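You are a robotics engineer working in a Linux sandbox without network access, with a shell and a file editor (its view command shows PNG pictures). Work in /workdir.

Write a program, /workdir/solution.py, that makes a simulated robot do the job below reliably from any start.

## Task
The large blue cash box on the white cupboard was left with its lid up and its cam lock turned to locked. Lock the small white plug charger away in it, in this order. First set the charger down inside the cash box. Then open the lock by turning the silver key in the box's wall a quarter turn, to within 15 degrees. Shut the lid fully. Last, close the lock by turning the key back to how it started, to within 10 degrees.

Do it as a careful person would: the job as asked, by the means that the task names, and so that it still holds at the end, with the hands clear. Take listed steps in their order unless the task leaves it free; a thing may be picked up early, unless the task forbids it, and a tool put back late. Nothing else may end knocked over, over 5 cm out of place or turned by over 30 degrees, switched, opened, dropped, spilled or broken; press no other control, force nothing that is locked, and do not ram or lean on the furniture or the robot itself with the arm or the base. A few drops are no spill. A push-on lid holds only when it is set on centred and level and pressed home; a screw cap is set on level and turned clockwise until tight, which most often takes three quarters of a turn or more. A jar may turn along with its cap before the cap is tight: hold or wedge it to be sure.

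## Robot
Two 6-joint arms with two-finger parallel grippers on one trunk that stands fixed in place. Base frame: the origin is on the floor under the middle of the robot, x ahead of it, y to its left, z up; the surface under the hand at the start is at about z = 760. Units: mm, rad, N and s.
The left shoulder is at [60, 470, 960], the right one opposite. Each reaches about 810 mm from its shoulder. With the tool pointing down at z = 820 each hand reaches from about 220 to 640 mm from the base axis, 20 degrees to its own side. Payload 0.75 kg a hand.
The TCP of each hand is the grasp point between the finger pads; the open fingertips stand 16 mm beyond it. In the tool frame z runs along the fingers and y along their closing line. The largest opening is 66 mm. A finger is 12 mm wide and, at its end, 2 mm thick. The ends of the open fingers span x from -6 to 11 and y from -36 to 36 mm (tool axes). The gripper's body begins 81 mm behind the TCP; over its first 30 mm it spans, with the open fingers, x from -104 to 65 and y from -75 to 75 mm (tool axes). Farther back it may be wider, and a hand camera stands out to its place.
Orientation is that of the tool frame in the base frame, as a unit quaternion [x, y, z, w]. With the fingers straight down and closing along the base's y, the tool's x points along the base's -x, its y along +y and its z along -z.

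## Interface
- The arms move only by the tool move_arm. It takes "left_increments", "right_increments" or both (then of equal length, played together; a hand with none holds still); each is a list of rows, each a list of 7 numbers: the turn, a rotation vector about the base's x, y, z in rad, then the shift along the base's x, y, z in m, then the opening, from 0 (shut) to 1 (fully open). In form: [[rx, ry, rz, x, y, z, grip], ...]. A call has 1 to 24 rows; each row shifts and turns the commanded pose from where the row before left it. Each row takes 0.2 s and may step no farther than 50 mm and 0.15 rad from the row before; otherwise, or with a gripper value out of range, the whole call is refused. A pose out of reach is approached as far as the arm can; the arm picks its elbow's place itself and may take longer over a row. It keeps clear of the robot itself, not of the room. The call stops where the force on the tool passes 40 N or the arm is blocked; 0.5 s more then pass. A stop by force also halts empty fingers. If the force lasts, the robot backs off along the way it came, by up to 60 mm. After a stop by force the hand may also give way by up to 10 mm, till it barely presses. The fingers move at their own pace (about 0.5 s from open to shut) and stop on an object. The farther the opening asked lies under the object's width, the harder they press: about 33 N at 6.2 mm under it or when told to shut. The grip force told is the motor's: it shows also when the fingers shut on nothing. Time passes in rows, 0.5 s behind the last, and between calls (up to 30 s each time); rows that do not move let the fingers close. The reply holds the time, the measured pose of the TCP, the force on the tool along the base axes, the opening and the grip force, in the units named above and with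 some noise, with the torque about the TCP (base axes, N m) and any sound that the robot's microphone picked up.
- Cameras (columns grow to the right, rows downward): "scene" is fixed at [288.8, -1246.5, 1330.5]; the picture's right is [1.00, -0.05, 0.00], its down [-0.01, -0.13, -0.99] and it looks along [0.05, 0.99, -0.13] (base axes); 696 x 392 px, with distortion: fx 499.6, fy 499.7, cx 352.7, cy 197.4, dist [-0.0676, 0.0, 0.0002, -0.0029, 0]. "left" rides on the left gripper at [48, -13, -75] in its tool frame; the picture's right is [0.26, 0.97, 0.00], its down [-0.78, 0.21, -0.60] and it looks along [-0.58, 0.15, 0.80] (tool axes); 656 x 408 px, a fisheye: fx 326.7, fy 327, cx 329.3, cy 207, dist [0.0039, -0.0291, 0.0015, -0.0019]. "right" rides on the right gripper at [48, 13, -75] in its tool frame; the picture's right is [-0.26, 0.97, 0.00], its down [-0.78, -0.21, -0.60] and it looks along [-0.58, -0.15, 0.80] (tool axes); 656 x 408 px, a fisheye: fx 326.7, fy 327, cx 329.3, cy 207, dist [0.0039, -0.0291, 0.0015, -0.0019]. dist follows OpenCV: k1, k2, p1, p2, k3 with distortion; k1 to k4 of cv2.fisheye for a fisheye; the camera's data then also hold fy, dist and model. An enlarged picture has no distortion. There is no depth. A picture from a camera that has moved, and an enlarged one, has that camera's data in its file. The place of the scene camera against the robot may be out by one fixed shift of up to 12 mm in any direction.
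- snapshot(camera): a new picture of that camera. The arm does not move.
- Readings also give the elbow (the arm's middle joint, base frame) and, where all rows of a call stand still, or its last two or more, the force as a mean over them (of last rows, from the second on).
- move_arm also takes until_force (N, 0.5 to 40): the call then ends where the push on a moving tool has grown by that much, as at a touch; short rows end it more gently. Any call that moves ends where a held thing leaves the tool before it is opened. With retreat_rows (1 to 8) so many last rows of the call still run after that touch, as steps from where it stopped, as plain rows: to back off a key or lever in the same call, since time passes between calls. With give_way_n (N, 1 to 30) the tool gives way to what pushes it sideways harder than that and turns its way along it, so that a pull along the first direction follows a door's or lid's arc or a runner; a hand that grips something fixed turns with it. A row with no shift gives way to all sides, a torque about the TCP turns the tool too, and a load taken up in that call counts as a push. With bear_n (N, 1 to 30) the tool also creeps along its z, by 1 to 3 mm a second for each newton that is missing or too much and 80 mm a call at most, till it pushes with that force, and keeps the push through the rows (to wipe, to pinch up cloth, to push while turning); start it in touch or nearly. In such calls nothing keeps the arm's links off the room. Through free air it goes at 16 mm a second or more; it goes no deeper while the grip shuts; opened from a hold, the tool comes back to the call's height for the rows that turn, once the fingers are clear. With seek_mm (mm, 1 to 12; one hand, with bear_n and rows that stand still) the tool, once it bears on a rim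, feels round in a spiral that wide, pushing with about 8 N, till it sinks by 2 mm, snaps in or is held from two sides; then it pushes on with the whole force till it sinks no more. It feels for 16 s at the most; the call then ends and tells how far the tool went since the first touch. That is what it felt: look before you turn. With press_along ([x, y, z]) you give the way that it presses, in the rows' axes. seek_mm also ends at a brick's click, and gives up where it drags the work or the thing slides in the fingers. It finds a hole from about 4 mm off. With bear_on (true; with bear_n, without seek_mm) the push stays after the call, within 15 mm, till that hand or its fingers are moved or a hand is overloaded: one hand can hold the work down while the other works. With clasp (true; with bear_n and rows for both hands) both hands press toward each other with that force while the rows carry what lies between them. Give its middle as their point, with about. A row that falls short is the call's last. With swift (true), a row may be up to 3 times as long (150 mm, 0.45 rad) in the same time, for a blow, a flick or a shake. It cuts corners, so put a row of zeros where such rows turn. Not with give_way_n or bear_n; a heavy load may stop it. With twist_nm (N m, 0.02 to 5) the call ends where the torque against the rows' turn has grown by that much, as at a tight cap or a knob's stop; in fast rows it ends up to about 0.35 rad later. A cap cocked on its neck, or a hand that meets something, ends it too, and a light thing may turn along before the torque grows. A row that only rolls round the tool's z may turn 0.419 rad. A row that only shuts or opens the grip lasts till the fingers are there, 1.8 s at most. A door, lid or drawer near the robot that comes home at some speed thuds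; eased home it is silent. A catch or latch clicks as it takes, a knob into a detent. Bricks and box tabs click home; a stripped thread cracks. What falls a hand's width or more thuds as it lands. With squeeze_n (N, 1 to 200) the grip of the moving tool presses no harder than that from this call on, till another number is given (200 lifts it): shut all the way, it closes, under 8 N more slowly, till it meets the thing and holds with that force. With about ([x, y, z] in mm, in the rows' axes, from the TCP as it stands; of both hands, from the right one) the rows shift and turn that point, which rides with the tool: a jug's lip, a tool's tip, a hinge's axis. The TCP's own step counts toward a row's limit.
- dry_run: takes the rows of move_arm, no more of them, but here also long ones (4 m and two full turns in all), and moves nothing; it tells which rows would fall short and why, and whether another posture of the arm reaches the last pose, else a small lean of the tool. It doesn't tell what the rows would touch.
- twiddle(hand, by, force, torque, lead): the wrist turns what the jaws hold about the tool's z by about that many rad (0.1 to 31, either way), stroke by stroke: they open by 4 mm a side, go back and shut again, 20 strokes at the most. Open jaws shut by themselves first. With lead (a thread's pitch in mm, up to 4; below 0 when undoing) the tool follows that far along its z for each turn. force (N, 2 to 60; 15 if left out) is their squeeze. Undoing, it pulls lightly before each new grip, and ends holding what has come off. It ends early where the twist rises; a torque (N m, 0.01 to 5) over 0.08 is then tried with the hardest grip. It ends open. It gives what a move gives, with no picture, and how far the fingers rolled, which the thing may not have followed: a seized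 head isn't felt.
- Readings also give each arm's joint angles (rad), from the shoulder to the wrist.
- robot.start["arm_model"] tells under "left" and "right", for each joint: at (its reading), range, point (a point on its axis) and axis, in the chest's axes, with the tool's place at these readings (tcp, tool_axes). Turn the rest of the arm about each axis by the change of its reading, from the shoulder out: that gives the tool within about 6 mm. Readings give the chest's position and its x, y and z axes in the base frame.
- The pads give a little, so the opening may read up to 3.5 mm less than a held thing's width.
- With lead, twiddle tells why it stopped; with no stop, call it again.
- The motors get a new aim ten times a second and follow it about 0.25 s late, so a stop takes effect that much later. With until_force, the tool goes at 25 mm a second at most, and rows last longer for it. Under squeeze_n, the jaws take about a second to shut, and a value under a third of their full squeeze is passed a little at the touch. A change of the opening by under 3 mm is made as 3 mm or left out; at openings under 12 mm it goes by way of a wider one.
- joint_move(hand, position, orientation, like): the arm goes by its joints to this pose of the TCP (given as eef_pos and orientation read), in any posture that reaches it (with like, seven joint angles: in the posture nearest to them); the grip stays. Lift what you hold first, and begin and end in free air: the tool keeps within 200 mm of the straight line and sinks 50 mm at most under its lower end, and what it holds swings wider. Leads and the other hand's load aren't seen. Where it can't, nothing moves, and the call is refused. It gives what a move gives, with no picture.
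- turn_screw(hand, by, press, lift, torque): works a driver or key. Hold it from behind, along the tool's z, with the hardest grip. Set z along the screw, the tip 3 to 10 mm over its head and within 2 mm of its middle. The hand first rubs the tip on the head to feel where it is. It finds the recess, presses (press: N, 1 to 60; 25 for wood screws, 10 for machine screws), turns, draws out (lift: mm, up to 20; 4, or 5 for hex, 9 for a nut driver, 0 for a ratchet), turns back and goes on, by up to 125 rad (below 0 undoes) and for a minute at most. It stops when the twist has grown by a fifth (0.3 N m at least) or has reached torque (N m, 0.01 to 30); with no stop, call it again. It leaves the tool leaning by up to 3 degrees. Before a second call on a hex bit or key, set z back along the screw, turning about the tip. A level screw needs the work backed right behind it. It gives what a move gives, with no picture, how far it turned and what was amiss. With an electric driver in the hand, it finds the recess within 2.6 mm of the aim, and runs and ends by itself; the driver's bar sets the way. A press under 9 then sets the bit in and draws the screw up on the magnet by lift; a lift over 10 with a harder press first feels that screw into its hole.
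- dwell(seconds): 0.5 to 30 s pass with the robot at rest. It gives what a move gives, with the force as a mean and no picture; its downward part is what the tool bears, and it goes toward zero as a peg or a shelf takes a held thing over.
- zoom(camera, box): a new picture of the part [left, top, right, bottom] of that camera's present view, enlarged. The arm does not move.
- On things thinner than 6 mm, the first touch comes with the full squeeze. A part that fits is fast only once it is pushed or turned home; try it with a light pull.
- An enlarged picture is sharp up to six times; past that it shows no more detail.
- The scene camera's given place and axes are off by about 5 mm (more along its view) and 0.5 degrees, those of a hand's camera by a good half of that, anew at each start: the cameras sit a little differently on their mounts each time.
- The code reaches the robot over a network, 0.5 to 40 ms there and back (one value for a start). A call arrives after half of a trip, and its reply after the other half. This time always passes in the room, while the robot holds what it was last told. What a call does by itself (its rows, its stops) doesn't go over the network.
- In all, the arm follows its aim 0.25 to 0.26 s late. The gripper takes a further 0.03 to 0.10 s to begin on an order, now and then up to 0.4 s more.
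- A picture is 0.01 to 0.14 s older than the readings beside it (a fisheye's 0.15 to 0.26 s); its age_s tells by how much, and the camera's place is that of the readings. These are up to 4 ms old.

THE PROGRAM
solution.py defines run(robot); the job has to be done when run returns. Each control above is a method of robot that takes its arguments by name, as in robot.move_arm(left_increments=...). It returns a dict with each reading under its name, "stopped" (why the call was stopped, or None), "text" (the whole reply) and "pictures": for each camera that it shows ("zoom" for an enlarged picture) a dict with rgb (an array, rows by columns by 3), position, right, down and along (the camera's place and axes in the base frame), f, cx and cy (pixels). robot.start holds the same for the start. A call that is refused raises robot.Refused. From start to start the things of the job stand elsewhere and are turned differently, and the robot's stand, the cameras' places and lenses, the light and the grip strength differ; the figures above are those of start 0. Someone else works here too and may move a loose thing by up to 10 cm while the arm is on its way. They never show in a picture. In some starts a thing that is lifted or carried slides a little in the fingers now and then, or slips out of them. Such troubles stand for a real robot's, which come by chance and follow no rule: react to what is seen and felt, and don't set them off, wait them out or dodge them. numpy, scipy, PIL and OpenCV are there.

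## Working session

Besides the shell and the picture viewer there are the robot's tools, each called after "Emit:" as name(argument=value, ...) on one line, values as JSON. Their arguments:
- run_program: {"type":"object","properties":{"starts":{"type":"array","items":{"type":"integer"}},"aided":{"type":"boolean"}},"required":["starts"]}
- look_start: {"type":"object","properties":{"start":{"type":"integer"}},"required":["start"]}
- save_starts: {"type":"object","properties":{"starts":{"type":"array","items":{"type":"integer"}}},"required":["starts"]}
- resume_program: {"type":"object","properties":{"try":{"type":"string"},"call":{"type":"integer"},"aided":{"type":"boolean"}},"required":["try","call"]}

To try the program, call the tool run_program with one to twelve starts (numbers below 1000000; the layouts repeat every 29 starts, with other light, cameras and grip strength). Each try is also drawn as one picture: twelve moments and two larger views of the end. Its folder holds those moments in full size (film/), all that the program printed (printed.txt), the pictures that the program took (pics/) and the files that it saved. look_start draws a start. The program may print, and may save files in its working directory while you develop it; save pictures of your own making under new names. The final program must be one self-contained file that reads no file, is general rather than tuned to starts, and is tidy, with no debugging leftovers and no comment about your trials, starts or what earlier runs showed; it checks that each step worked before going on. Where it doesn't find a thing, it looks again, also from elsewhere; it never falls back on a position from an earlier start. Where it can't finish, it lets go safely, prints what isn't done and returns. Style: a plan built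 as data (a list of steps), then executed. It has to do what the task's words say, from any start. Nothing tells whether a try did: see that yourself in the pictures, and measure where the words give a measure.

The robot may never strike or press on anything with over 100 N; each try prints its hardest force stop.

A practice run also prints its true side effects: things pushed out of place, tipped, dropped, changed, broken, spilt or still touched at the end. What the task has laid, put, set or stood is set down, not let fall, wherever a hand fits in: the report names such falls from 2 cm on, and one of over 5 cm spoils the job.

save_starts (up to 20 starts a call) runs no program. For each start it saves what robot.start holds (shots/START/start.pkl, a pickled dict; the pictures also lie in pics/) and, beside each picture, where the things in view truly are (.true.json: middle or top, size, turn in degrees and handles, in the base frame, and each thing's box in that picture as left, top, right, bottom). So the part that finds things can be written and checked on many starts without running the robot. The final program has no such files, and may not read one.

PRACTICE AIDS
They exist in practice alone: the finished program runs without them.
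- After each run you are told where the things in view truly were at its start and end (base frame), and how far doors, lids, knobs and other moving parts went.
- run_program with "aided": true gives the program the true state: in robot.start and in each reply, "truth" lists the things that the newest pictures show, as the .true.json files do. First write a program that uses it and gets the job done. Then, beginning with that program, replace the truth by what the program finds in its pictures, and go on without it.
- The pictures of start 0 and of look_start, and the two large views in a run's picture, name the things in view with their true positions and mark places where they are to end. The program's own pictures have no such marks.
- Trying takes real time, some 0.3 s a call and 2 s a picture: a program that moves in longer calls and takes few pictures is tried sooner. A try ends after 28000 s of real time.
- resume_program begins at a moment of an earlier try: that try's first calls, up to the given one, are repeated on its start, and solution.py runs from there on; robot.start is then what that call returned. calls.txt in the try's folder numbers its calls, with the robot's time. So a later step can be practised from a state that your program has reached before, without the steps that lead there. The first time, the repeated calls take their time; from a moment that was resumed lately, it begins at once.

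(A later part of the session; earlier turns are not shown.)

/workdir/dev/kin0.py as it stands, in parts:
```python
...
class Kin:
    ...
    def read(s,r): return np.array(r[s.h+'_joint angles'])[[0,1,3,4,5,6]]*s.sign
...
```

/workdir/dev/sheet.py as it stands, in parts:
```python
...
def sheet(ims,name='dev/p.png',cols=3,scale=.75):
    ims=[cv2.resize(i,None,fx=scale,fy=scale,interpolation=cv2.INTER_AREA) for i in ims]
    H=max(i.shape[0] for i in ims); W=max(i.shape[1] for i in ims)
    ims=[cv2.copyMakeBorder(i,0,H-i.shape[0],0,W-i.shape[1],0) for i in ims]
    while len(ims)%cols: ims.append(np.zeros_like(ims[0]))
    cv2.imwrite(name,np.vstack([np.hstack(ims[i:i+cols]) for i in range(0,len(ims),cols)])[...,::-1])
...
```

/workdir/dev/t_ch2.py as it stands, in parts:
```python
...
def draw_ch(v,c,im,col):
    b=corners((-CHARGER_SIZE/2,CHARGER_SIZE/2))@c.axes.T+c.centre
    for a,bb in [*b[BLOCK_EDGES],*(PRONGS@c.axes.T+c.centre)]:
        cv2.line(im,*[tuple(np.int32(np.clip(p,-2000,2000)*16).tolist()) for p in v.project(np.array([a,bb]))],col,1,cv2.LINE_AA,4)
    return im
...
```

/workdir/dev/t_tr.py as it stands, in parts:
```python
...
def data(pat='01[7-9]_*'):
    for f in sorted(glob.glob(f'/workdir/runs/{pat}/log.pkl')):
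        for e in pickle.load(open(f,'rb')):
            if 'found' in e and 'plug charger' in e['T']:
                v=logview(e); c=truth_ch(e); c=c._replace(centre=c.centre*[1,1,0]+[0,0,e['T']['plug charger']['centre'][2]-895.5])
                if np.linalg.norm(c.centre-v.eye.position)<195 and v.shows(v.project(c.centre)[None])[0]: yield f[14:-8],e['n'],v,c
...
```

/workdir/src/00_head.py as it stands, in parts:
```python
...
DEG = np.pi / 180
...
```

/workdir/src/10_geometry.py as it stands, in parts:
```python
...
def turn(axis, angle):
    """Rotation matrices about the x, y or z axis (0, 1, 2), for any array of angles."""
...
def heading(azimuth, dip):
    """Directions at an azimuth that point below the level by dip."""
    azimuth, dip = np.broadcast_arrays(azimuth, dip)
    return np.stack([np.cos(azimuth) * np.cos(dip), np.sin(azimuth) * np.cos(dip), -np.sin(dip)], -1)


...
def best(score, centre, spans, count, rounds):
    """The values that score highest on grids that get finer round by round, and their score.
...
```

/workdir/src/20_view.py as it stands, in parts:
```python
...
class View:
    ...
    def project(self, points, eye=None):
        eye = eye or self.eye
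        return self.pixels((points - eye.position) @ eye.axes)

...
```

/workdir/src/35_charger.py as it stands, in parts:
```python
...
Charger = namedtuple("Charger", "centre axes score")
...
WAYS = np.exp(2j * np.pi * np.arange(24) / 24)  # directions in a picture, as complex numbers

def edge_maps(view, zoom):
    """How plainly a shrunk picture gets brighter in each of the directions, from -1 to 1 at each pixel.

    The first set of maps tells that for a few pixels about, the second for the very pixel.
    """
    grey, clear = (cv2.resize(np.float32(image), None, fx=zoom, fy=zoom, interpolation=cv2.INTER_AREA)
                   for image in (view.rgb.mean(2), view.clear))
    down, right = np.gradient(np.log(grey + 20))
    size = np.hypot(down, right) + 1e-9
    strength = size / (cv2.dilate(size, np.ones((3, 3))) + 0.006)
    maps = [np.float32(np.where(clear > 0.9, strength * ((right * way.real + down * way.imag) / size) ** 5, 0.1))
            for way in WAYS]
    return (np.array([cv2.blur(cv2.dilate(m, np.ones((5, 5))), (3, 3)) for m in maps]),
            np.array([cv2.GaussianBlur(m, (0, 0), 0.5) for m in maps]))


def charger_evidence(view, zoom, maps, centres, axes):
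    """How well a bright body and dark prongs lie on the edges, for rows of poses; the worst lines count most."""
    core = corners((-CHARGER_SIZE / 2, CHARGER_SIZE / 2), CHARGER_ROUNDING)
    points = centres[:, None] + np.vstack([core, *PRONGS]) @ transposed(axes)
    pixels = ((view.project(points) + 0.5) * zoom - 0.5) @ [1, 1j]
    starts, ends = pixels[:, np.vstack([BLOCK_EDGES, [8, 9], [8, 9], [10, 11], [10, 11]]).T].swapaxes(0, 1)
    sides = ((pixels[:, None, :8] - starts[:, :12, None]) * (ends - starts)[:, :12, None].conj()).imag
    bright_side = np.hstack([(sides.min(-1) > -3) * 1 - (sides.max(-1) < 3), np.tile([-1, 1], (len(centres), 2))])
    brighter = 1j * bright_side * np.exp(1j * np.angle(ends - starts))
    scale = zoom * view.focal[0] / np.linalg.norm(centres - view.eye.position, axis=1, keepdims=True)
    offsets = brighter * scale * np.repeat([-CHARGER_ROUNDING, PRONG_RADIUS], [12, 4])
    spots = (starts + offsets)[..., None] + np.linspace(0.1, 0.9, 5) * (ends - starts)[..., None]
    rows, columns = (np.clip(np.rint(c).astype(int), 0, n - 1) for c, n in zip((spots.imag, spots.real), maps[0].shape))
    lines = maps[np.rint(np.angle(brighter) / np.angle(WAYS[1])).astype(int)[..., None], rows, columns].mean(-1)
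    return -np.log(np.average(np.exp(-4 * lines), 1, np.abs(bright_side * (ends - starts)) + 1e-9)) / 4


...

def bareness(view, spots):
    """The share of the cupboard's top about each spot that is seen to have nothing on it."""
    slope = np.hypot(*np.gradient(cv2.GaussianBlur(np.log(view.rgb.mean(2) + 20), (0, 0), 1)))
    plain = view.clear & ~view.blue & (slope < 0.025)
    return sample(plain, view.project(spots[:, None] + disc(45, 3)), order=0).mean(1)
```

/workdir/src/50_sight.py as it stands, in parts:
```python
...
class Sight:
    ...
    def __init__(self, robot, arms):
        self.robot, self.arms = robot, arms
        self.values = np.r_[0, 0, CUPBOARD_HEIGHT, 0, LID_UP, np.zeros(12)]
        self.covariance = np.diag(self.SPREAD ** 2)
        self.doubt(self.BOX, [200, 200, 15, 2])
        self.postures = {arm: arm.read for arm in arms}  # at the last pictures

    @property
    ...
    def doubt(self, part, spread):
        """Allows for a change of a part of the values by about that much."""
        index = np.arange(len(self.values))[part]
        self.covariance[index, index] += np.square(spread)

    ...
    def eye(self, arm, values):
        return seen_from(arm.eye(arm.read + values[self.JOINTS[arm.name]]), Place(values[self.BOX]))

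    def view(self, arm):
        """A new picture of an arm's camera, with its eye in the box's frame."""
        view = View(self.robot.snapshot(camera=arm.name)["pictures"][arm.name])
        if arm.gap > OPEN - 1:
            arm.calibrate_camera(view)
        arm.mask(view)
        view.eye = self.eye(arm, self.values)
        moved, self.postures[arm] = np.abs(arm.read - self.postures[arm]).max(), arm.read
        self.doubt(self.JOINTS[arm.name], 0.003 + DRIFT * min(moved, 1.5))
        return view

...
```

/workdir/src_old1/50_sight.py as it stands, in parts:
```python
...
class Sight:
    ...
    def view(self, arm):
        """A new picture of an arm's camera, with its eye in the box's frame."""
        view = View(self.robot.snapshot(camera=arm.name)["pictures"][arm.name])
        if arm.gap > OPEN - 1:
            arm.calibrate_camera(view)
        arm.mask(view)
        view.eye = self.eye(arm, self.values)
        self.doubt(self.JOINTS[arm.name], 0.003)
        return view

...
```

```bash
cd /workdir && cat src/70_strokes.py src/80_job.py
```

```text
# ---------------------------------------------------------------- the strokes to choose from

FINGERTIP = np.array([3.4, 0, TIP])
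FINGER_SLOPE = 29 * DEG  # of a finger's back against its pad
HOLD = np.array([3.0, 0, 10])  # where the charger's middle is held, in the tool's frame
PINCH = np.array([0.0, 0, TIP - 5.5])  # the middle of the fingers' overlap with the key's bow
KEY_GAP, LID_GAP, CHARGER_GAP = 26.0, 50.0, 52.0
BOW_GRIP = KEY_SEAT - 27.5 * X
PULL = 25.0  # how far the box may be drawn to bring its key into reach
LID_OVERLAP, RIM_CLEARANCE = 17.0, 6.0  # of the finger under the lid
LID_GRIPS = ([([-186, y, -1], 0) for y in (-105, -80, -55, 55, 80, 105)]  # a point of the edge, the way inward
             + [([x, side * 126.4, -1], -side * np.pi / 2) for x in (-160, -135, -110, -85) for side in (1, -1)])


def placed(axes, point, at):
    """Tool poses with these axes that put a point of the tool's frame at a place."""
    return Poses(at - (axes @ np.asarray(point, float)[..., None])[..., 0], axes)


def shifted(poses, steps):
    """A row for each pose, in which it is shifted by each of the steps."""
    tcp = poses.tcp[:, None] + steps
    return Poses(tcp, np.repeat(poses.axes[:, None], tcp.shape[1], 1))


def viewpoints(arm, target, distance, wanted, sights, least):
    """Poses from which the hand's camera sees a target, a little over its fingertips, and the wanted points."""
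    count = 6000
    sight = heading(*RANDOM.uniform(*sights, (count, 2)).T)
    camera = tool_axes(sight, RANDOM.normal(size=(count, 3))) @ turn(0, -17 * DEG)
    poses = placed(camera @ arm.camera.axes.T, arm.camera.position, target - distance * sight)
    costs = 4 * (1 - share_seen(arm, poses, wanted))
    return Strokes(poses.at(np.s_[:, None]), costs, arm.hand(OPEN), least, least, watch=3)


def retreats(arm, pose):
    """Short straight ways out from a pose: back along the fingers, upward or between the two."""
    shares = np.array([0, 0.25, 0.5, 0.75, 1])
    ways = unit((shares[:, None] - 1) * pose.axes[:, 2] + shares[:, None] * Z)
    poses = shifted(pose.at(None), np.array([20, 40, 60])[:, None] * ways[:, None])
    return Strokes(poses._replace(axes=np.repeat(poses.axes, len(ways), 0)), 0.3 * shares, arm.hand(arm.gap), -50, 20)


def lid_pushes(lid):
    """Strokes that tip the lid back with the shut fingers."""
    count = 6000
    spots = RANDOM.uniform([-165, -100, -1], [-125, 100, -1], (count, 3))
    swing, dip = RANDOM.uniform([-1.2, 0], [1.2, 1.1], (count, 2)).T
    tool = tool_axes(heading(swing, dip), RANDOM.normal(size=(count, 3)))
    angles = np.array([lid - 22 * DEG, lid - 5 * DEG, (lid + LID_BACK) / 2, LID_BACK, lid - 22 * DEG])
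    tips = HINGE + (turn(1, angles) @ spots[:, None, :, None])[..., 0]
    poses = placed(np.repeat(tool[:, None], len(angles), 1), FINGERTIP, tips)
    lids = np.maximum.accumulate(np.maximum(angles, lid))
    return Strokes(poses, swing ** 2 + dip ** 2, fingers(0), 10, 14, {"lid": 14}, watch=3, lids=lids)


def narrow_side(charger):
    """The level direction in which the fingers close on the lying charger, and its width that way."""
    index = 1 if abs(charger.axes[2, 1]) < 0.5 else 2
    return charger.axes[:, index], CHARGER_SIZE[index]


def grasps(centre, across, lean):
    """Strokes that straddle the charger with the fingers leaning about their closing line, at need a little askew."""
    tilts, skews = grid(np.arange(-20, 21, 5) * DEG, np.array([-15, 0, 15]) * DEG)
    tool = turn(2, skews) @ rotation(tilts[:, None] * np.cross(across, Z)) @ tool_axes(-Z, across) @ turn(1, lean)
    middles = centre + np.maximum(30 * np.abs(np.sin(tilts)) - 6, 0)[:, None] * Z
    poses = shifted(placed(tool, HOLD, middles), np.array([-75, -50, -25, 0])[:, None] * tool[:, None, :, 2])
    costs = (lean / 0.7) ** 2 + (tilts / 0.25) ** 2 + (skews / 0.22) ** 2
    return Strokes(poses, costs, fingers(CHARGER_GAP), 4, 25, {"top": 100, "charger": 100}, watch=1)


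def settings(middles, yaws, lean, load, rise, costs):
    """Strokes that lower the held charger until its middle is at one of the places."""
    poses = placed(turn(2, yaws) @ tool_axes(-Z, Y) @ turn(1, lean), HOLD, middles)
    hand = np.vstack([fingers(CHARGER_GAP), *load])
    return Strokes(shifted(poses, np.linspace(rise * Z, 0, 5)), costs, hand, 10, 30, {"top": 100, "charger": 100}, 1)


def box_pulls():
    """Strokes that come down over the wall beside the lock, draw the box by it and leave it."""
    lean, y, flip = grid(np.arange(-64, 65, 4) * DEG, [-50, 50], [1, -1])
    poses = placed(tool_axes(-Z, flip[:, None] * X) @ turn(1, lean), PINCH, [-88.5, 0, 58] + y[:, None] * Y)
    steps = np.array([60 * Z, 0 * Z, -PULL * X, 60 * Z - PULL * X])
    return Strokes(shifted(poses, steps), lean ** 2, fingers(KEY_GAP), 8, 20, {"box": 100}, watch=1)


def key_turns(start, end):
    """Strokes that come up to the key's bow, turn it from one angle a little past another and leave it.

    The tool points down a little, so that the gripper clears the cupboard when the bow lies level.
    """
    swing, dip, flip = grid(np.arange(-40, 41, 2) * DEG, np.arange(16, 35) * DEG, [1, -1])
    normals = turn(0, np.linspace(start, end + np.sign(end - KEY_OPEN / 2) * 12 * DEG, 7)) @ Y
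    along = heading(swing, dip)
    tcp, tool = placed(tool_axes(along[:, None], flip[:, None, None] * normals), PINCH, BOW_GRIP)
    order, back = [0, 0, *range(7), 6, 6], np.array([50, 25, *[0] * 7, 25, 50])
    poses = Poses(tcp[:, order] - back[:, None] * along[:, None], tool[:, order])
    skew = np.abs(np.arcsin(along @ normals.T)).max(1)
    return Strokes(poses, (skew / 0.3) ** 2 + (swing / 0.5) ** 2, fingers(KEY_GAP), 7, 14, {"lock": 100, "box": 10})


def lid_closings(lid):
    """Strokes that fork the lid's edge, lower it along its arc and slip out from under it.

    Against the lid, the fingers swing and dip as it comes down, so that the gripper ends above
    the cupboard and the lower finger above the rim.
    """
    count, share = 30000, np.linspace(0, 1, 10)
    grip = RANDOM.integers(len(LID_GRIPS), size=count)
    edge, inward = (np.array(column)[grip, None] for column in zip(*LID_GRIPS))
    first = RANDOM.uniform([-0.9, -0.8], [0.9, 0.6], (count, 1, 2))
    last = RANDOM.uniform([-0.8, 0.3], [0.8, 0.6], (count, 1, 2))
    progress = share[:, None] ** RANDOM.uniform(1, 2.5, (count, 1, 1))
    swings, dips = np.moveaxis(first + (last - first) * progress, -1, 0)
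    flip = RANDOM.choice([1, -1], (count, 1, 1))
    tool = tool_axes(heading(inward + swings, dips), flip * Z)
    depth = LID_OVERLAP - np.minimum(LID_GAP * np.sin(dips) * np.cos(swings), 0)
    below = (LID_OVERLAP + 8 * np.abs(np.sin(swings))) / np.cos(swings) * np.maximum(np.tan(dips), 0)
    below[:, 0] += 12
    tip = edge + depth[..., None] * heading(inward, 0) - below[..., None] * Z
    height = RIM_CLEARANCE + below[:, -1:] + 35 * np.maximum(FINGER_SLOPE - dips[:, -1:], 0)
    angles = lid + share * (height / -tip[:, -1:, 0] - lid)
    tcp = HINGE + (turn(1, angles) @ placed(tool, FINGERTIP - flip * LID_GAP / 2 * Y, tip).tcp[..., None])[..., 0]
    tool = turn(1, angles) @ tool
    entry = tcp[:, :1] - np.array([60, 30])[:, None] * tool[:, :1, :, 2]
    leave = tcp[:, -1:] - np.array([25, 50])[:, None] * heading(inward + swings[:, -1:], 0)
    order = [0, 0, *range(len(share)), -1, -1]
    poses = Poses(np.concatenate([entry, tcp, leave], 1), tool[:, order])
    costs = 1.5 * (swings[:, [0, -1]] ** 2).sum(1) + 2 * dips[:, 0] ** 2 + 10 * angles[:, -1]
    return Strokes(poses, costs, fingers(LID_GAP), 10, 25, {"lid": 100, "box": 100}, watch=2, lids=angles[:, order])


# ---------------------------------------------------------------- moving and looking

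FROM_ABOVE = ([-np.pi, 45 * DEG], [np.pi, 85 * DEG])  # lines of sight: least and greatest azimuth and dip
FROM_AROUND = ([-np.pi, 25 * DEG], [np.pi, 70 * DEG])
FROM_THE_FRONT = ([-45 * DEG, 15 * DEG], [45 * DEG, 45 * DEG])


def cheapest(options, what):
    option = min(options, key=lambda each: each.cost, default=None)
    if option is None or option.cost == np.inf:
        raise Failure(f"no hand can {what}")
    return option


class Body:
    """Both arms with their cameras. One arm works at a time, while the other waits where it began."""

    def __init__(self, robot):
        self.arms = [Arm(robot, "left"), Arm(robot, "right")]
        self.arm = self.arms[0]  # the one at work
        self.sight = Sight(robot, self.arms)
        self.room = Room(self.sight)

    def nearest_arm(self, point):
        return min(self.arms, key=lambda arm: np.linalg.norm(self.sight.box.world(point) - arm.shoulder))

    def choose(self, strokes, what):
        return cheapest([self.room.choose(arm, strokes) for arm in self.arms], what)

    def look(self):
        return self.sight.look(self.arm)

    def park(self):
        arm = self.arm
        if np.abs(arm.read - arm.home).max() > 0.1:
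            arm.follow(self.room.route(arm, arm.home + arm.errors, arm.gap))

    def travel(self, stroke, opening=None):
        """Puts a stroke's arm to work and takes it through free air to the first pose."""
        if stroke.arm is not self.arm:
            self.park()
        arm = self.arm = stroke.arm
        goal = self.room.joints(arm, stroke.poses.at(0))
        try:
            way = self.room.route(arm, goal, max(arm.gap, opening or 0))
        except Failure:
            if len(arm.load):
                raise
            self.park()
            way = self.room.route(arm, goal, arm.gap)
        arm.follow(way, opening=opening)

    def slide(self, poses, speed=60.0):
        joints = self.room.joints(self.arm, poses)
        if (self.arm.leeway(joints) < -0.04).any():
            raise Failure(f"the {self.arm.name} arm cannot reach that far")
        self.arm.follow(joints, speed)

    def align(self, pose, tolerance):
        """Looks at the box and corrects the hand's place until it is at the pose."""
        for _ in range(6):
            view = self.look()
            miss = np.linalg.norm(self.room.pose(self.arm).tcp - pose.tcp)
            if miss < tolerance and view.matched:
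                return view
            self.slide(pose)
        if miss > 2 * tolerance or not view.matched:
            raise Failure(f"the {self.arm.name} hand could not be lined up with the box")
        return view

    def face(self, arms, target, distance, wanted, sights=FROM_ABOVE, least=50.0):
        """Brings a hand's camera to where it sees most of the wanted points and of the box."""
        options = [self.room.choose(arm, viewpoints(arm, target, distance, wanted, sights, least)) for arm in arms]
        self.travel(cheapest(options, "be brought to look there"), OPEN)

    def retreat(self):
        """Lets go and takes the hand out of whatever it is close to."""
        arm = self.arm
        if arm.opening == 0 and arm.gap > 1:
            arm.grip(min(arm.gap + 18, OPEN))
        if self.room.clearance(arm, arm.joints, arm.hand(arm.gap))[0] < 20:
            self.slide(cheapest([self.room.choose(arm, retreats(arm, self.room.pose(arm)))], "back off").poses, 40)

    def survey(self):
        """Looks at the box and its lid from afar, and searches for them if they are not as they were."""
        for anew in (False, True, True):
            self.face([self.nearest_arm(0 * Z)], 70 * Z, 380, BOX_MARKS, FROM_AROUND, least=90)
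            if self.look().matched:
                return
            if anew and self.sight.search_anew(self.arm).matched:
                self.room.charger = None
                return
        raise Failure("the cash box is no longer to be found")
```

```bash
cd /workdir && cat src/85_steps.py
```

```text
# ---------------------------------------------------------------- the steps

LOOKOUTS = [[480, -20], [480, -140], [560, 0], [430, 100], [580, -220]]  # together they cover the hands' reach
LEANS = np.arange(-60, 61, 12) * DEG
YAWS = np.arange(0, 360, 15) * DEG
CHARGER_SEEN, KEY_SEEN = 0.3, 0.25  # scores that chance does not reach

Move = namedtuple("Move", "cost grasp setting held load")  # held: the charger's axes in the tool's frame


def in_box(points):
    return block_distance(points, BOX_HOLLOW) < 0


def resting_spots(centre, reach):
    """Spots about a centre, on the cupboard or on the box's floor, where the charger has room to lie."""
    spots = centre * [1, 1, 0] + disc(reach, 5)
    spots = spots[np.abs(block_distance(spots, BOX_HOLLOW)) > 10]
    return spots + BOX_FLOOR * in_box(spots)[:, None] * Z


class Job(Body):
    """The steps of the job and their checks."""

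    def __init__(self, robot):
        super().__init__(robot)
        self.first_place = None  # of the box
        self.key = KEY_LOCKED  # the key's angle as last seen
        self.top_view = None  # the picture in which the charger was found
        self.trail = []  # where the charger was lost, the latest first
        self.way_back = None  # the stroke by which it was picked up

    def recover(self):
        """Gets back to a safe and known state after a step has gone wrong."""
        arm = self.arm
        if len(arm.load):
            place = self.room.pose(arm).tcp
            if arm.gap > 15 and place[2] > 45:
                self.travel(self.way_back)
                self.slide(self.way_back.poses, 40)
            self.lose_charger(self.room.pose(arm).tcp)
            arm.load = arm.load[:0]
        self.retreat()
        if self.first_place is not None:
            self.survey()

    def finish(self):
        self.retreat()
        self.park()
        self.arm.grip(OPEN)

    def hands_are_clear(self):
        return all(self.room.clearance(arm, arm.joints, arm.hand(arm.gap))[0] > 20 for arm in self.arms)

    # the box

    def find_box(self):
        for place in self.sight.blue_places():
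            self.sight.values[:2] = place[:2]
            arm = self.nearest_arm(0 * Z)
            tcp, axes = arm.posture(arm.home)[:2]
            arm.follow(arm.solve(tcp + 60 * Z, axes))
            self.face([arm], 70 * Z, 420, BOX_MARKS, least=120)
            if self.sight.search(arm, [LID_UP]).matched:
                self.first_place = self.sight.box
                return

    def box_is_found(self):
        return self.first_place is not None

    def gauge_other_hand(self):
        """Shows the box to the far hand's camera, which tells how that arm differs from its readings."""
        far = [arm for arm in self.arms if arm is not self.nearest_arm(0 * Z)]
        self.face(far, 70 * Z, 420, BOX_MARKS, FROM_AROUND, least=100)

    def box_is_seen(self):
        return self.look().matched

    def draw_box_near(self):
        """Draws the box a little by its wall, if the key is otherwise at the very end of the arms' reach."""
        def key_cost(shift):
            turns = key_turns(KEY_LOCKED, KEY_OPEN), key_turns(KEY_OPEN, KEY_LOCKED)
            turns = [each._replace(poses=each.poses._replace(tcp=each.poses.tcp + shift)) for each in turns]
            return max(min(self.room.choose(arm, each).cost for arm in self.arms) for each in turns)

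        unmoved = np.linalg.norm(self.sight.box.origin - self.first_place.origin) < 15
        if unmoved and key_cost(0) > max(4, key_cost(-PULL * X) + 0.5):
            stroke = self.choose(box_pulls(), "draw the box")
            self.travel(stroke, KEY_GAP)
            self.align(stroke.poses.at(0), 4)
            self.slide(stroke.poses.at(1))
            self.arm.grip(0, squeeze_n=15)
            self.slide(stroke.poses.at(2), 25)
            self.arm.grip(KEY_GAP)
            self.slide(stroke.poses.at(3))
            self.sight.values[:2] = self.sight.box.world(-PULL * X)[:2]
            self.sight.doubt(Sight.BOX, [8, 8, 0, 0.06])
            self.survey()

    # the lid

    def lid_angle(self):
        if not self.look().matched:
            self.survey()
        return self.sight.lid

    def tip_lid_back(self):
        """Tips the lid against its stop; left upright, it falls at the least slide of the box."""
        if self.sight.lid < LID_LEANING:
            stroke = self.choose(lid_pushes(self.sight.lid), "tip the lid back")
            self.travel(stroke, 0)
            self.align(stroke.poses.at(0), 5)
            self.sight.doubt(Sight.LID, 0.07)
            self.slide(stroke.poses.at(1))
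            self.slide(stroke.poses.at(np.s_[2:4]), 30)
            self.sight.values[Sight.LID] = LID_BACK
            self.slide(stroke.poses.at(4), 100)

    def lid_leans_back(self):
        return self.lid_angle() > LID_LEANING

    def shut_lid(self):
        if self.sight.lid > LID_SHUT:
            strokes = lid_closings(self.sight.lid)
            stroke = self.choose(strokes, "shut the lid")
            self.travel(stroke, LID_GAP)
            self.align(stroke.poses.at(0), 4)
            self.slide(stroke.poses.at(np.s_[1:3]))
            self.slide(stroke.poses.at(np.s_[3:-4]))
            self.sight.values[Sight.LID] = strokes.lids[stroke.index, -5]
            self.sight.doubt(Sight.LID, 0.05)
            self.look()
            self.slide(stroke.poses.at(np.s_[-4:-2]), 40)
            self.slide(stroke.poses.at(np.s_[-2:]), 25)
            self.sight.values[Sight.LID] = 0
            self.sight.doubt(Sight.LID, 0.03)
            self.sight.doubt(Sight.BOX, [3, 3, 0, 0.02])

    def lid_is_shut(self):
        return self.lid_angle() < LID_SHUT

    # the charger

    def lose_charger(self, place):
        self.room.charger = None
        self.trail.insert(0, place * [1, 1, 0])

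    def spot_charger(self, centre, reach, rests):
        """Takes a picture and returns the charger, if that shows it within reach of a centre."""
        self.top_view = view = self.look()
        found = max((match_charger(view, resting_spots(centre, reach), rest) for rest in rests), key=lambda c: c.score)
        return found if found.score > CHARGER_SEEN else None

    def find_charger(self):
        """Looks where the charger was lost, over the cupboard and into the box; a find is looked at twice."""
        level = self.sight.box.origin[2]
        lookouts = [self.sight.box.local(np.array([*spot, level])) for spot in LOOKOUTS]
        for rests, target in itertools.product((RESTS[:1], RESTS), self.trail[:1] + lookouts + [0 * Z]):
            self.face([self.nearest_arm(target + 50 * self.sight.box.axes[1])], target, 300, target + disc(130, 30))
            found = self.spot_charger(target, 200, rests)
            if found:
                self.face([self.arm], found.centre, 220, found.centre + disc(60, 15))
                self.room.charger = self.spot_charger(found.centre, 100, rests)
            if self.room.charger:
                return
        raise Failure("the charger was not found")

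    def stopovers(self, height, reluctance):
        """Places on bare top between the charger and the box, with the cost of taking it on from there."""
        arm, ends = self.nearest_arm(0 * Z), np.column_stack(grid([-50, 50], [-80, 80], [0]))
        spots = np.linspace(self.room.charger.centre * [1, 1, 0], ends, 11).reshape(-1, 3)
        spots = spots[block_distance(spots, BOX_BODY) > 60]
        index, yaws = grid(np.arange(len(spots)), YAWS)
        middles, onward = spots[index] + height * Z, np.full(len(yaws), np.inf)
        for lean, flip in itertools.product(LEANS, (0, np.pi)):
            strokes = settings(middles, yaws + flip, lean, [], 40, (lean / 0.7) ** 2)
            costs = self.room.strain(arm, strokes)
            some = np.flatnonzero(costs < onward)
            onward[some] = np.minimum(onward[some], costs[some] + self.room.cramp(arm, strokes, some))
        return middles, yaws, 40, reluctance + onward + 10 * (1 - bareness(self.top_view, spots))[index]

    def moves(self, reluctance):
        """The ways to take the charger into the box, or to where the hand nearest to the box can get it."""
        charger = self.room.charger
        height = np.abs(charger.axes[2]) @ CHARGER_SIZE / 2
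        x, y, yaws = grid([-40, -20, 0, 20, 40], [-75, -50, -25, 0, 25, 50, 75], YAWS)
        inside = np.column_stack([x, y, np.full(len(x), BOX_FLOOR + height)]), yaws, 90, (x / 80) ** 2 + (y / 150) ** 2
        goals = inside, self.stopovers(height, reluctance)
        for arm, flip, lean in itertools.product(self.arms, (1, -1), LEANS):
            across = flip * narrow_side(charger)[0]
            grasp = self.room.choose(arm, grasps(charger.centre, across, lean))
            held = (tool_axes(-Z, across) @ turn(1, lean)).T @ charger.axes
            load = np.column_stack([HOLD + CHARGER_SPHERES[:, :3] @ held.T, CHARGER_SPHERES[:, 3]])
            for middles, yaws, rise, costs in goals if grasp.cost < np.inf else ():
                setting = self.room.choose(arm, settings(middles, yaws, lean, load, rise, costs))
                yield Move(grasp.cost + setting.cost, grasp, setting, held, load)

    def close_in(self, planned, poses, reach):
        """Looks at the charger again and returns the poses as they are to be for where it lies."""
        found = self.spot_charger(planned.centre, reach, [planned.axes])
        if not found:
            self.lose_charger(planned.centre)
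            raise Failure("the charger is not where it was seen")
        self.room.charger, change = found, found.axes @ planned.axes.T
        if np.linalg.norm(found.centre - planned.centre) > 20 or change[0, 0] < np.cos(15 * DEG):
            raise Failure("the charger does not lie as it was seen")
        return Poses(found.centre + (poses.tcp - planned.centre) @ change.T, change @ poses.axes)

    def pick_up(self, move):
        planned, arm = self.room.charger, move.grasp.arm
        self.travel(move.grasp, CHARGER_GAP)
        poses = self.close_in(planned, move.grasp.poses, 100)
        self.slide(poses.at(np.s_[1:3]))
        poses = self.close_in(planned, move.grasp.poses, 30)
        self.slide(poses.at(3), 30)
        arm.grip(0, squeeze_n=200)
        if not -6 < arm.gap - narrow_side(planned)[1] < 8:
            self.lose_charger(planned.centre)
            raise Failure("the fingers did not get hold of the charger")
        arm.load, self.room.charger, self.way_back = move.load, None, move.grasp._replace(poses=poses)
        self.slide(poses.at(np.s_[2::-1]))

    def set_down(self, move):
        arm, poses = self.arm, move.setting.poses
        self.travel(move.setting)
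        self.look()
        self.slide(poses.at(np.s_[:-1]))
        self.look()
        self.slide(Poses(poses.tcp[-1] - 2 * Z, poses.axes[-1]), 25)
        if arm.gap < 15:
            raise Failure("the charger has left the fingers")
        arm.grip(CHARGER_GAP)
        arm.load = arm.load[:0]
        self.room.charger = Charger(poses.tcp[-1] + poses.axes[-1] @ HOLD, poses.axes[-1] @ move.held, 1)
        self.slide(poses.at(np.s_[-2::-1]))

    def stow_charger(self):
        if self.room.charger is None:
            self.find_charger()
        for reluctance in (3, 20, 20):
            move = cheapest(self.moves(reluctance), "move the charger")
            self.pick_up(move)
            self.set_down(move)
            if in_box(self.room.charger.centre):
                return

    def charger_is_inside(self):
        place = self.room.charger.centre
        found = self.spot_charger(place, 40, [self.room.charger.axes])
        if not found:
            self.face([self.arm], place, 250, place + disc(60, 15))
            found = self.spot_charger(place, 100, RESTS)
        self.room.charger = found
        if not found:
            self.lose_charger(place)
        return bool(found) and in_box(found.centre)

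    # the key

    def key_angle(self):
        for _ in range(3):
            view = self.look()
            key = match_key(view)
            if view.matched and key.score > KEY_SEEN:
                self.key = key.angle
                return self.key
            self.face(self.arms, KEY_SEAT, 200, KEY_SEAT + disc(30, 15), FROM_THE_FRONT, least=40)
        raise Failure("the key cannot be made out")

    def turn_key(self, goal):
        stroke = self.choose(key_turns(self.key, goal), "turn the key")
        arm, poses = stroke.arm, stroke.poses
        self.travel(stroke, KEY_GAP)
        self.align(poses.at(0), 4)
        self.slide(poses.at(1))
        key = match_key(self.align(poses.at(1), 3))
        if key.score > KEY_SEEN:
            if abs(key.angle - self.key) > 20 * DEG:
                self.key = key.angle
                raise Failure("the key does not stand as it was seen")
            poses = poses._replace(tcp=poses.tcp + key.shift)
        self.slide(poses.at(2), 30)
        self.sight.doubt(Sight.BOX, [3, 3, 0, 0.02])
        self.sight.doubt(Sight.LID, 0.01)
        arm.grip(0, squeeze_n=15)
        self.slide(poses.at(np.s_[3:-2]), 120)
        arm.grip(KEY_GAP)
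        self.slide(poses.at(np.s_[-2:]))

    def open_lock(self):
        self.turn_key(KEY_OPEN)

    def lock_is_open(self):
        return abs(self.key_angle() - KEY_OPEN) < 10 * DEG

    def close_lock(self):
        self.turn_key(KEY_LOCKED)

    def lock_is_closed(self):
        return abs(self.key_angle() - KEY_LOCKED) < 6 * DEG and self.sight.lid < LID_SHUT


# ---------------------------------------------------------------- the plan

Step = namedtuple("Step", "goal action check tries")

PLAN = [
    Step("find the cash box", Job.find_box, Job.box_is_found, 3),
    Step("see the box with the other hand", Job.gauge_other_hand, Job.box_is_seen, 4),
    Step("tip the lid back to its stop", Job.tip_lid_back, Job.lid_leans_back, 4),
    Step("set the charger down in the box", Job.stow_charger, Job.charger_is_inside, 10),
    Step("have the key within reach", Job.draw_box_near, Job.lid_leans_back, 3),
    Step("open the lock", Job.open_lock, Job.lock_is_open, 5),
    Step("shut the lid", Job.shut_lid, Job.lid_is_shut, 4),
    Step("close the lock", Job.close_lock, Job.lock_is_closed, 5),
    Step("take the hands clear", Job.finish, Job.hands_are_clear, 3),
]


def carry_out(job, step):
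    """Tries a step until its check is passed, and tells whether it was."""
    for _ in range(step.tries):
        try:
            step.action(job)
            if step.check(job):
                return True
            print(f"{step.goal}: the check was not passed")
        except Failure as failure:
            print(f"{step.goal}: {failure}")
        with contextlib.suppress(Failure):
            job.recover()
    return False


def run(robot):
    job = Job(robot)
    for number, step in enumerate(PLAN):
        if not carry_out(job, step):
            with contextlib.suppress(Failure):
                job.finish()
            print("Not done:", "; ".join(each.goal for each in PLAN[number:]))
            return
    print("The charger is locked away.")
```

```bash
cd /workdir && cat dev/hook.py dev/x3.py dev/t_tr.py dev/showch.py dev/t_replay2.py dev/common.py; ls runs | tail -8
```

```text
# ================================================================ development harness
import pickle, time, traceback
class Tap:
    def __init__(s,robot):
        s.r=robot; s.start=robot.start; s.Refused=robot.Refused; s.T={}; s.log=[]; s.n=0; s.last=robot.start; s.eat(robot.start)
    def eat(s,rep):
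        for t in rep.get('truth') or []: s.T[t['name']]=t
    def move_arm(s,**k):
        rep=s.r.move_arm(**k); s.n+=1; s.last=rep; s.eat(rep)
        if rep['stopped']: print('  STOP call',s.n,rep['stopped'])
        if 'ound' in rep['text'] or 'icro' in rep['text']: print('  call',s.n,[l for l in rep['text'].split('\n') if 'ound' in l or 'icro' in l])
        return rep
    def snapshot(s,camera):
        rep=s.r.snapshot(camera=camera); s.n+=1; s.eat(rep); s.pic=rep['pictures'][camera]; return rep
    def __getattr__(s,k): return getattr(s.r,k)
    def box(s):
        if 'cash box lid' not in s.T or 'cash box key' not in s.T: return None
        l=np.array(s.T['cash box lid']['pivot']); d=l-s.T['cash box key']['pivot']; yaw=np.arctan2(d[1],d[0])
        return Place([*(l-turn(2,yaw)@HINGE),yaw])
    def state(s):
        b=s.box()
        if b is None: return ''
        return f"[true box {b.origin[:2].round()} {b.yaw/DEG:.1f} lid {s.T['cash box lid']['now']} key {s.T['cash box key']['now']}]"
def tapped(robot,verbose=True):
    np.set_printoptions(linewidth=200,suppress=True,precision=1)
    tap=Tap(robot); old=Sight.match
    def match(self,arm,view,guesses):
        prior=(self.values.copy(),self.covariance.copy()); before=self.box.local(arm.posture().tcp); v=old(self,arm,view,guesses); after=self.box.local(arm.posture().tcp); tb=tap.box()
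        tap.log.append(dict(prior=prior,n=tap.n,tag=getattr(tap,'tag',''),hand=arm.name,pic=tap.pic,eye=tuple(v.eye),clear=np.packbits(v.clear),matched=v.matched,T=dict(tap.T),tb=None if tb is None else tb.values,values=self.values.copy(),cov=self.covariance.copy(),read=arm.read,gap=arm.gap,camera=tuple(arm.camera)))
        if verbose: print(f"  look {tap.n} {arm.name[0]} {'ok' if v.matched else 'NO'} tcp {after} jump {np.linalg.norm(after-before):.1f} lid {self.lid/DEG:.1f}",tap.state())
        return v
    Sight.match=match
    return tap
def save(tap): pickle.dump(tap.log,open('log.pkl','wb'))
final_run=run
def run(robot):
    tap=tapped(robot,False); tap.snapshot('scene'); G=globals(); oc=carry_out; om=Job.spot_charger; ok=match_key; og=Arm.grip; op=Job.pick_up
    def true_ch():
        c=tap.T.get('plug charger'); tb=tap.box()
        if not c or tb is None: return None
        ax=turn(2,c['yaw']*DEG-tb.yaw); return Charger(tb.local(np.array(c['centre'],float))-8.5*ax[:,0],ax,c.get('tilt'))
    def carry(job,step):
        tap.tag=step.action.__name__; r=oc(job,step)
        if not r or tap.tag in('open_lock','close_lock'): print(tap.tag,r,'n',tap.n,'t',round(tap.last['clock']),'key',round(job.key/DEG),'lid',round(job.sight.lid/DEG,1),tap.state())
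        return r
    def spot(self,centre,reach,rests):
        sc=[]; omc=match_charger
        def mc(*a): r=omc(*a); sc.append(r); return r
        G['match_charger']=mc; f=om(self,centre,reach,rests); G['match_charger']=omc; t=true_ch(); b=max(sc,key=lambda c:c.score)
        tap.log[-1].update(found=tuple(b),centre=centre,reach=reach)
        print(f"  ch {tap.n}{self.arm.name[0]}{'' if self.top_view.matched else '?'} r{reach} s{b.score:.2f}",*([] if b.centre is None or t is None else [(b.centre-t.centre).round(),round(np.arctan2(*(b.axes@t.axes.T)[1::-1,0])/DEG)]),end=';')
        return f
    def grip(self,o,**k):
        og(self,o,**k)
        if o==0: print(f"  gap {tap.n} {self.gap}",end=';')
    def pick(self,m):
        print(f"\n move {m.grasp.arm.name[0]} {m.grasp.cost:.1f}+{m.setting.cost:.1f} lean {np.arccos(-m.setting.poses.axes[-1,2,2])/DEG:.0f} tilt {m.grasp.index//3*5-20} skew {m.grasp.index%3*15-15}",end=';'); op(self,m)
    G['carry_out']=carry; Job.spot_charger=spot; Arm.grip=grip; Job.pick_up=pick
    try: final_run(tap)
    finally: save(tap); print('unmatched',[(e['n'],e['tag'][:7]) for e in tap.log if not e['matched']])
exec(open('/workdir/dev/t_ch2.py').read().split("\nif __name__")[0])
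def data(pat='01[7-9]_*'):
    for f in sorted(glob.glob(f'/workdir/runs/{pat}/log.pkl')):
        for e in pickle.load(open(f,'rb')):
            if 'found' in e and 'plug charger' in e['T']:
                v=logview(e); c=truth_ch(e); c=c._replace(centre=c.centre*[1,1,0]+[0,0,e['T']['plug charger']['centre'][2]-895.5])
                if np.linalg.norm(c.centre-v.eye.position)<195 and v.shows(v.project(c.centre)[None])[0]: yield f[14:-8],e['n'],v,c
def maps2(view,zoom,k,eps=.006,p=5):
    grey, clear = (cv2.resize(np.float32(image), None, fx=zoom, fy=zoom, interpolation=cv2.INTER_AREA) for image in (view.rgb.mean(2), view.clear))
    down, right = np.gradient(np.log(grey + 20)); size = np.hypot(down, right) + 1e-9
    strength = size / (cv2.dilate(size, np.ones((3, 3))) + eps)
    maps = [strength * ((right * way.real + down * way.imag) / size) ** p for way in WAYS]
    maps=[np.float32(np.where(clear > 0.9,m if k is None else np.maximum(m,-k*m),.1)) for m in maps]
    return (np.array([cv2.blur(cv2.dilate(m, np.ones((3, 3))), (3, 3)) for m in maps]),np.array([cv2.GaussianBlur(m, (0, 0), 0.5) for m in maps]))
def track(view,c,k=.7,sc=1.4,pen=.03,M=None):
    zoom=min(1,sc*np.linalg.norm(c.centre-view.eye.position)/view.focal[0]); C,F=maps2(view,zoom,k)
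    def score(v,fin): return charger_evidence(view,zoom,C if fin==1 else F,c.centre+v[:,:3],turn(2,v[:,3])@c.axes)-pen*((v/[10,10,6,.2])**2).sum(1)
    v,s=best(score,np.zeros(4),[12,12,6,.2],9,3)
    return Charger(c.centre+v[:3],turn(2,v[3])@c.axes,s)
if __name__=='__main__':
    D=list(data()); print(len(D))
    for kw in eval(sys.argv[1]):
        rng=np.random.default_rng(0); S=[];N=[];E=[];ims=[]
        for name,n,v,c in D:
            f=track(v,Charger(c.centre+rng.normal(size=3)*[3,3,0],turn(2,rng.normal()*.05)@c.axes,1),**kw); S.append(f.score)
            E.append([*((f.centre-c.centre)@c.axes),np.arctan2(*(f.axes@c.axes.T)[1::-1,0])/DEG])
            g=track(v,Charger(c.centre+rng.uniform(35,80)*heading(rng.uniform(0,7),0),turn(2,rng.uniform(0,7))@c.axes,1),**kw); N.append(g.score)
            im=draw_ch(v,f,np.uint8(v.rgb).copy(),(0,200,0)); im=cv2.getRectSubPix(im,(220,220),tuple(map(float,v.project(c.centre)))); cv2.putText(im,f"{name[9:]} {n} {f.score:.2f}",(5,15),0,.5,(255,0,0),1); ims.append(im)
        print(kw,np.percentile(S,[0,10,50]),np.percentile(N,[50,90,100]),np.percentile(np.abs(E),90,axis=0),np.abs(E).max(0))
    sheet(ims[:35],cols=7,scale=1)
exec(open('/workdir/dev/t_ch2.py').read().split("\nif __name__")[0])
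ims=[]
for a in sys.argv[1:]:
    r,ns=a.split(':'); L={e['n']:e for e in pickle.load(open(f'/workdir/runs/{r}/log.pkl','rb'))}
    for n in map(int,ns.split(',')):
        n=min(L,key=lambda m:abs(m-n)); e=L[n]; v=logview(e); im=np.uint8(e['pic']['rgb']).copy(); im[~v.clear]=im[~v.clear]//2+[60,0,0]
        if 'found' in e and e['found'][0] is not None: draw_ch(v,Charger(*e['found']),im,(0,200,0))
        else: draw_box(v,v.eye,e['values'][4],im)
        cv2.putText(im,f"{r} {n} {e['matched']}",(5,20),0,.6,(0,255,0),2); ims.append(im)
sheet(ims,cols=2 if len(ims)<=6 else 3 if len(ims)<=12 else 4,scale=1 if len(ims)<=6 else .75 if len(ims)<=12 else .55)
exec(open('/workdir/dev/show.py').read().split("\nif __name__")[0])
def replay(run,verbose=False):
    L=pickle.load(open(f'/workdir/runs/{run}/log.pkl','rb')); r=Fake(load_start(0)); arms=[Arm(r,'left'),Arm(r,'right')]; S=Sight(r,arms); prev=None; out=[]
    for e in L:
        a=arms[e['hand']=='right']; a.read=e['read']; a.gap=e['gap']; a.camera=Eye(*e['camera']); a.camera_score=9; r.pics={a.name:e['pic']}
        a.mask=lambda v,e=e: setattr(v,'clear',logview(e).clear)
        pv,pc=e['prior']
        if prev is None or not prev_ok:
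            S.values[:2]=pv[:2]; v=S.search(a,[LID_UP],.95); prev_ok=v.matched; j=0
            if not v.matched: print(run,'search failed',e['n'])
        else:
            S.values[:5]+=pv[:5]-prev['values'][:5] if abs(pv[4]-prev['values'][4])<1e-9 else np.r_[0,0,0,0,pv[4]-S.lid]
            S.doubt(slice(0,5),np.sqrt(np.maximum(np.diag(pc-prev['cov'])[:5],0)))
            b=S.box.local(a.posture().tcp); v=S.look(a); j=np.linalg.norm(S.box.local(a.posture().tcp)-b)
        prev=e; out.append((e['n'],v.matched,j,*((S.values[:4]-e['tb'])*[1,1,1,57] if e['tb'] is not None else [0]*4),S.lid/DEG-e['T']['cash box lid']['now']))
    return np.array(out)
if __name__=='__main__':
  for DRIFT in eval(sys.argv[1]):
    A=[]
    for run in sys.argv[2:]:
        o=replay(run); A.append(o[3:]); print(run,'un',o[o[:,1]==0,0].astype(int),'end err',o[-1,3:].round(1))
    A=np.vstack(A); print('DRIFT',DRIFT,'jump',np.percentile(A[:,2],[50,90,99]),'abs err',np.percentile(np.abs(A[:,3:]),90,axis=0))
import pickle,glob,time,json,sys,os
for f in sorted(glob.glob('/workdir/src/*.py')): exec(compile(open(f).read(),f,'exec'))
sys.path.insert(0,'/workdir/dev')
from sheet import sheet
def draw_box(view,eye,lid,im=None):
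    im=np.uint8(255*(view.rgb/255)**.7).copy() if im is None else im
    t=np.linspace(0,1,30)[:,None]
    for b in box_blocks(lid):
        for i,j in BLOCK_EDGES:
            p=view.project(b[i]+t*(b[j]-b[i]),eye); cv2.polylines(im,[np.int32(np.clip(p,-2000,2000)*16)],False,(255,255,0),1,cv2.LINE_AA,4)
    return im
np.set_printoptions(linewidth=200,suppress=True,precision=2)
class Fake:
    def __init__(s,start): s.start=start; s.pics=dict(start['pictures'])
    def snapshot(s,camera): return dict(pictures=s.pics)
def load_start(s): return pickle.load(open(f'/workdir/shots/{s}/start.pkl','rb'))
def true_things(s):
    T={}
    for c in('left','right','scene'):
        for t in json.load(open(f'/workdir/shots/{s}/pics/000_{c}.true.json'))['things']: T[t['name']]=t
    return T
def true_box(T):
    l=T['cash box lid']; ax=np.array(l['axis']); yaw=np.arctan2(-ax[0],ax[1])
    if 'cash box key' in T: d=np.array(l['pivot'])-T['cash box key']['pivot']; yaw=(yaw+np.arctan2(d[1],d[0]))/2
    return Place([*(np.array(l['pivot'])-turn(2,yaw)@HINGE),yaw])

def box_cover(rays,eye,lid): return np.any([block_cover(rays, eye, block) for block in box_blocks(lid)], 0)
016_start37
016_start6
016_start7
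016_start8
017_start0
017_start1
017_start10
017_start8
```

```bash
cd /workdir && cat dev/t_ch2.py | head -40; python3 - <<'E'
import re
p='src/50_sight.py'; s=open(p).read()
s=s.replace("""        self.postures = {arm: arm.read for arm in arms}  # at the last pictures
""","")
s=s.replace("""        moved, self.postures[arm] = np.abs(arm.read - self.postures[arm]).max(), arm.read
        self.doubt(self.JOINTS[arm.name], 0.003 + DRIFT * min(moved, 1.5))
""","""        self.doubt(self.JOINTS[arm.name], 0.003)
""")
open(p,'w').write(s)
p='src/35_charger.py'; s=open(p).read()
old=s[s.index("def edge_maps"):s.index("def charger_evidence")]
new='''def edge_maps(view, zoom, contrary=-1.0):
    """How plainly a shrunk picture gets brighter in each of the directions, from -1 to 1 at each pixel.

    Where it gets darker instead, that counts by the factor contrary. The first set of maps tells
    it for a few pixels about, the second for the very pixel.
    """
    grey, clear = (cv2.resize(np.float32(image), None, fx=zoom, fy=zoom, interpolation=cv2.INTER_AREA)
                   for image in (view.rgb.mean(2), view.clear))
    down, right = np.gradient(np.log(grey + 20))
    size = np.hypot(down, right) + 1e-9
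    strength = size / (cv2.dilate(size, np.ones((3, 3))) + 0.006)
    maps = [strength * ((right * way.real + down * way.imag) / size) ** 5 for way in WAYS]
    maps = [np.float32(np.where(clear > 0.9, np.maximum(m, -contrary * m), 0.1)) for m in maps]
    return (np.array([cv2.blur(cv2.dilate(m, np.ones((DIL, DIL))), (3, 3)) for m in maps]),
            np.array([cv2.GaussianBlur(m, (0, 0), 0.5) for m in maps]))


'''
s=s.replace(old,new)
s=s.replace('''def bareness''','''def track_charger(view, expected):
    """The best fit of the charger close to where it is expected. Seen from the side, it may be darker than the top."""
    zoom = min(1, 1.4 * np.linalg.norm(expected.centre - view.eye.position) / view.focal[0])
    coarse, fine = edge_maps(view, zoom, 0.8)

    def score(changes, fineness):
        centres, axes = expected.centre + changes[:, :3], turn(2, changes[:, 3]) @ expected.axes
        evidence = charger_evidence(view, zoom, coarse if fineness == 1 else fine, centres, axes)
        return evidence - 0.03 * ((changes / [15, 15, 6, 0.2]) ** 2).sum(1)

    change, evidence = best(score, np.zeros(4), [18, 18, 6, 0.2], 11, 3)
    return Charger(expected.centre + change[:3], turn(2, change[3]) @ expected.axes, evidence)


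def bareness''')
open(p,'w').write(s)
E
cat > dev/t_tr2.py <<'E'
exec(open('/workdir/dev/t_tr.py').read().split("\nif __name__")[0])
D=list(data('0[1-9]*')); print(len(D))
for DIL in eval(sys.argv[1]):
    rng=np.random.default_rng(0); S=[];N=[];E=[];t0=time.time()
    for name,n,v,c in D*2:
        f=track_charger(v,Charger(c.centre+rng.normal(size=3)*[5,5,0],turn(2,rng.normal()*.05)@c.axes,1)); S.append(f.score)
        E.append([*((f.centre-c.centre)@c.axes),np.arctan2(*(f.axes@c.axes.T)[1::-1,0])/DEG])
        g=track_charger(v,Charger(c.centre+rng.uniform(35,80)*heading(rng.uniform(0,7),0),turn(2,rng.uniform(0,7))@c.axes,1)); N.append(g.score)
    print(DIL,np.percentile(S,[0,10,50]),np.percentile(N,[50,90,100]),np.percentile(np.abs(E),90,axis=0),np.abs(E).max(0),(time.time()-t0)/len(D)/4)
E
python3 dev/t_tr2.py "[3,5]"
```

```text
exec(open('/workdir/dev/show.py').read().split("if __name__")[0])
def truth_ch(e):
    c=e['T'].get('plug charger'); tb=Place(e['tb']); ax=turn(2,c['yaw']*DEG-tb.yaw)
    return Charger(tb.local(np.array(c['centre'],float))*[1,1,0]+[0,0,12]-8.5*ax[:,0],ax,1)
def draw_ch(v,c,im,col):
    b=corners((-CHARGER_SIZE/2,CHARGER_SIZE/2))@c.axes.T+c.centre
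    for a,bb in [*b[BLOCK_EDGES],*(PRONGS@c.axes.T+c.centre)]:
        cv2.line(im,*[tuple(np.int32(np.clip(p,-2000,2000)*16).tolist()) for p in v.project(np.array([a,bb]))],col,1,cv2.LINE_AA,4)
    return im
def views(pat='01[5-9]_*',tags=('box','survey')):
    for f in sorted(glob.glob(f'/workdir/runs/{pat}/log.pkl')):
        for e in pickle.load(open(f,'rb')):
            if e['tag'] in tags and e['tb'] is not None and 'plug charger' in e['T']: yield f[14:-8],e
if __name__=='__main__':
    ims=[]
    for name,e in views(tags=('survey',)):
        v=logview(e); c=truth_ch(e); p=v.project(c.centre)
        if not v.shows(p[None])[0]: continue
        im=np.uint8(e['pic']['rgb']); 
        im=cv2.resize(cv2.getRectSubPix(im,(110,110),tuple(map(float,p))),None,fx=1.45,fy=1.45,interpolation=cv2.INTER_CUBIC); cv2.putText(im,f"{name[9:]} {e['n']}",(5,15),0,.45,(255,0,0),1); ims.append(im)
    print(len(ims)); sheet(ims,cols=8,scale=1)
32
3 [0.2  0.38 0.45] [0.18 0.25 0.34] [4.64 9.26 3.33 2.47] [14.8  29.67  5.78  5.92] 0.4357919357717037
5 [0.2  0.38 0.45] [0.18 0.25 0.34] [4.61 9.08 3.35 2.5 ] [15.59 29.93  4.2   3.43] 0.4350533541291952
```

```bash
cd /workdir && sed -i 's/np.ones((DIL, DIL))/np.ones((5, 5))/' src/35_charger.py && cat > dev/t_tr3.py <<'E'
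exec(open('/workdir/dev/t_tr.py').read().split("\nif __name__")[0])
D=list(data('0[1-9]*')); ims=[]
for name,n,v,c in D:
    f=track_charger(v,c)
    im=draw_ch(v,f,np.uint8(v.rgb).copy(),(0,200,0)); draw_ch(v,c,im,(255,0,0)); im=cv2.getRectSubPix(im,(220,220),tuple(map(float,v.project(c.centre)))); cv2.putText(im,f"{name[9:]} {n} {f.score:.2f}",(5,15),0,.5,(255,0,0),1); ims.append(im)
sheet(ims[:35],cols=7,scale=1)
E
python3 dev/t_tr3.py
```

```text
(no output)
```

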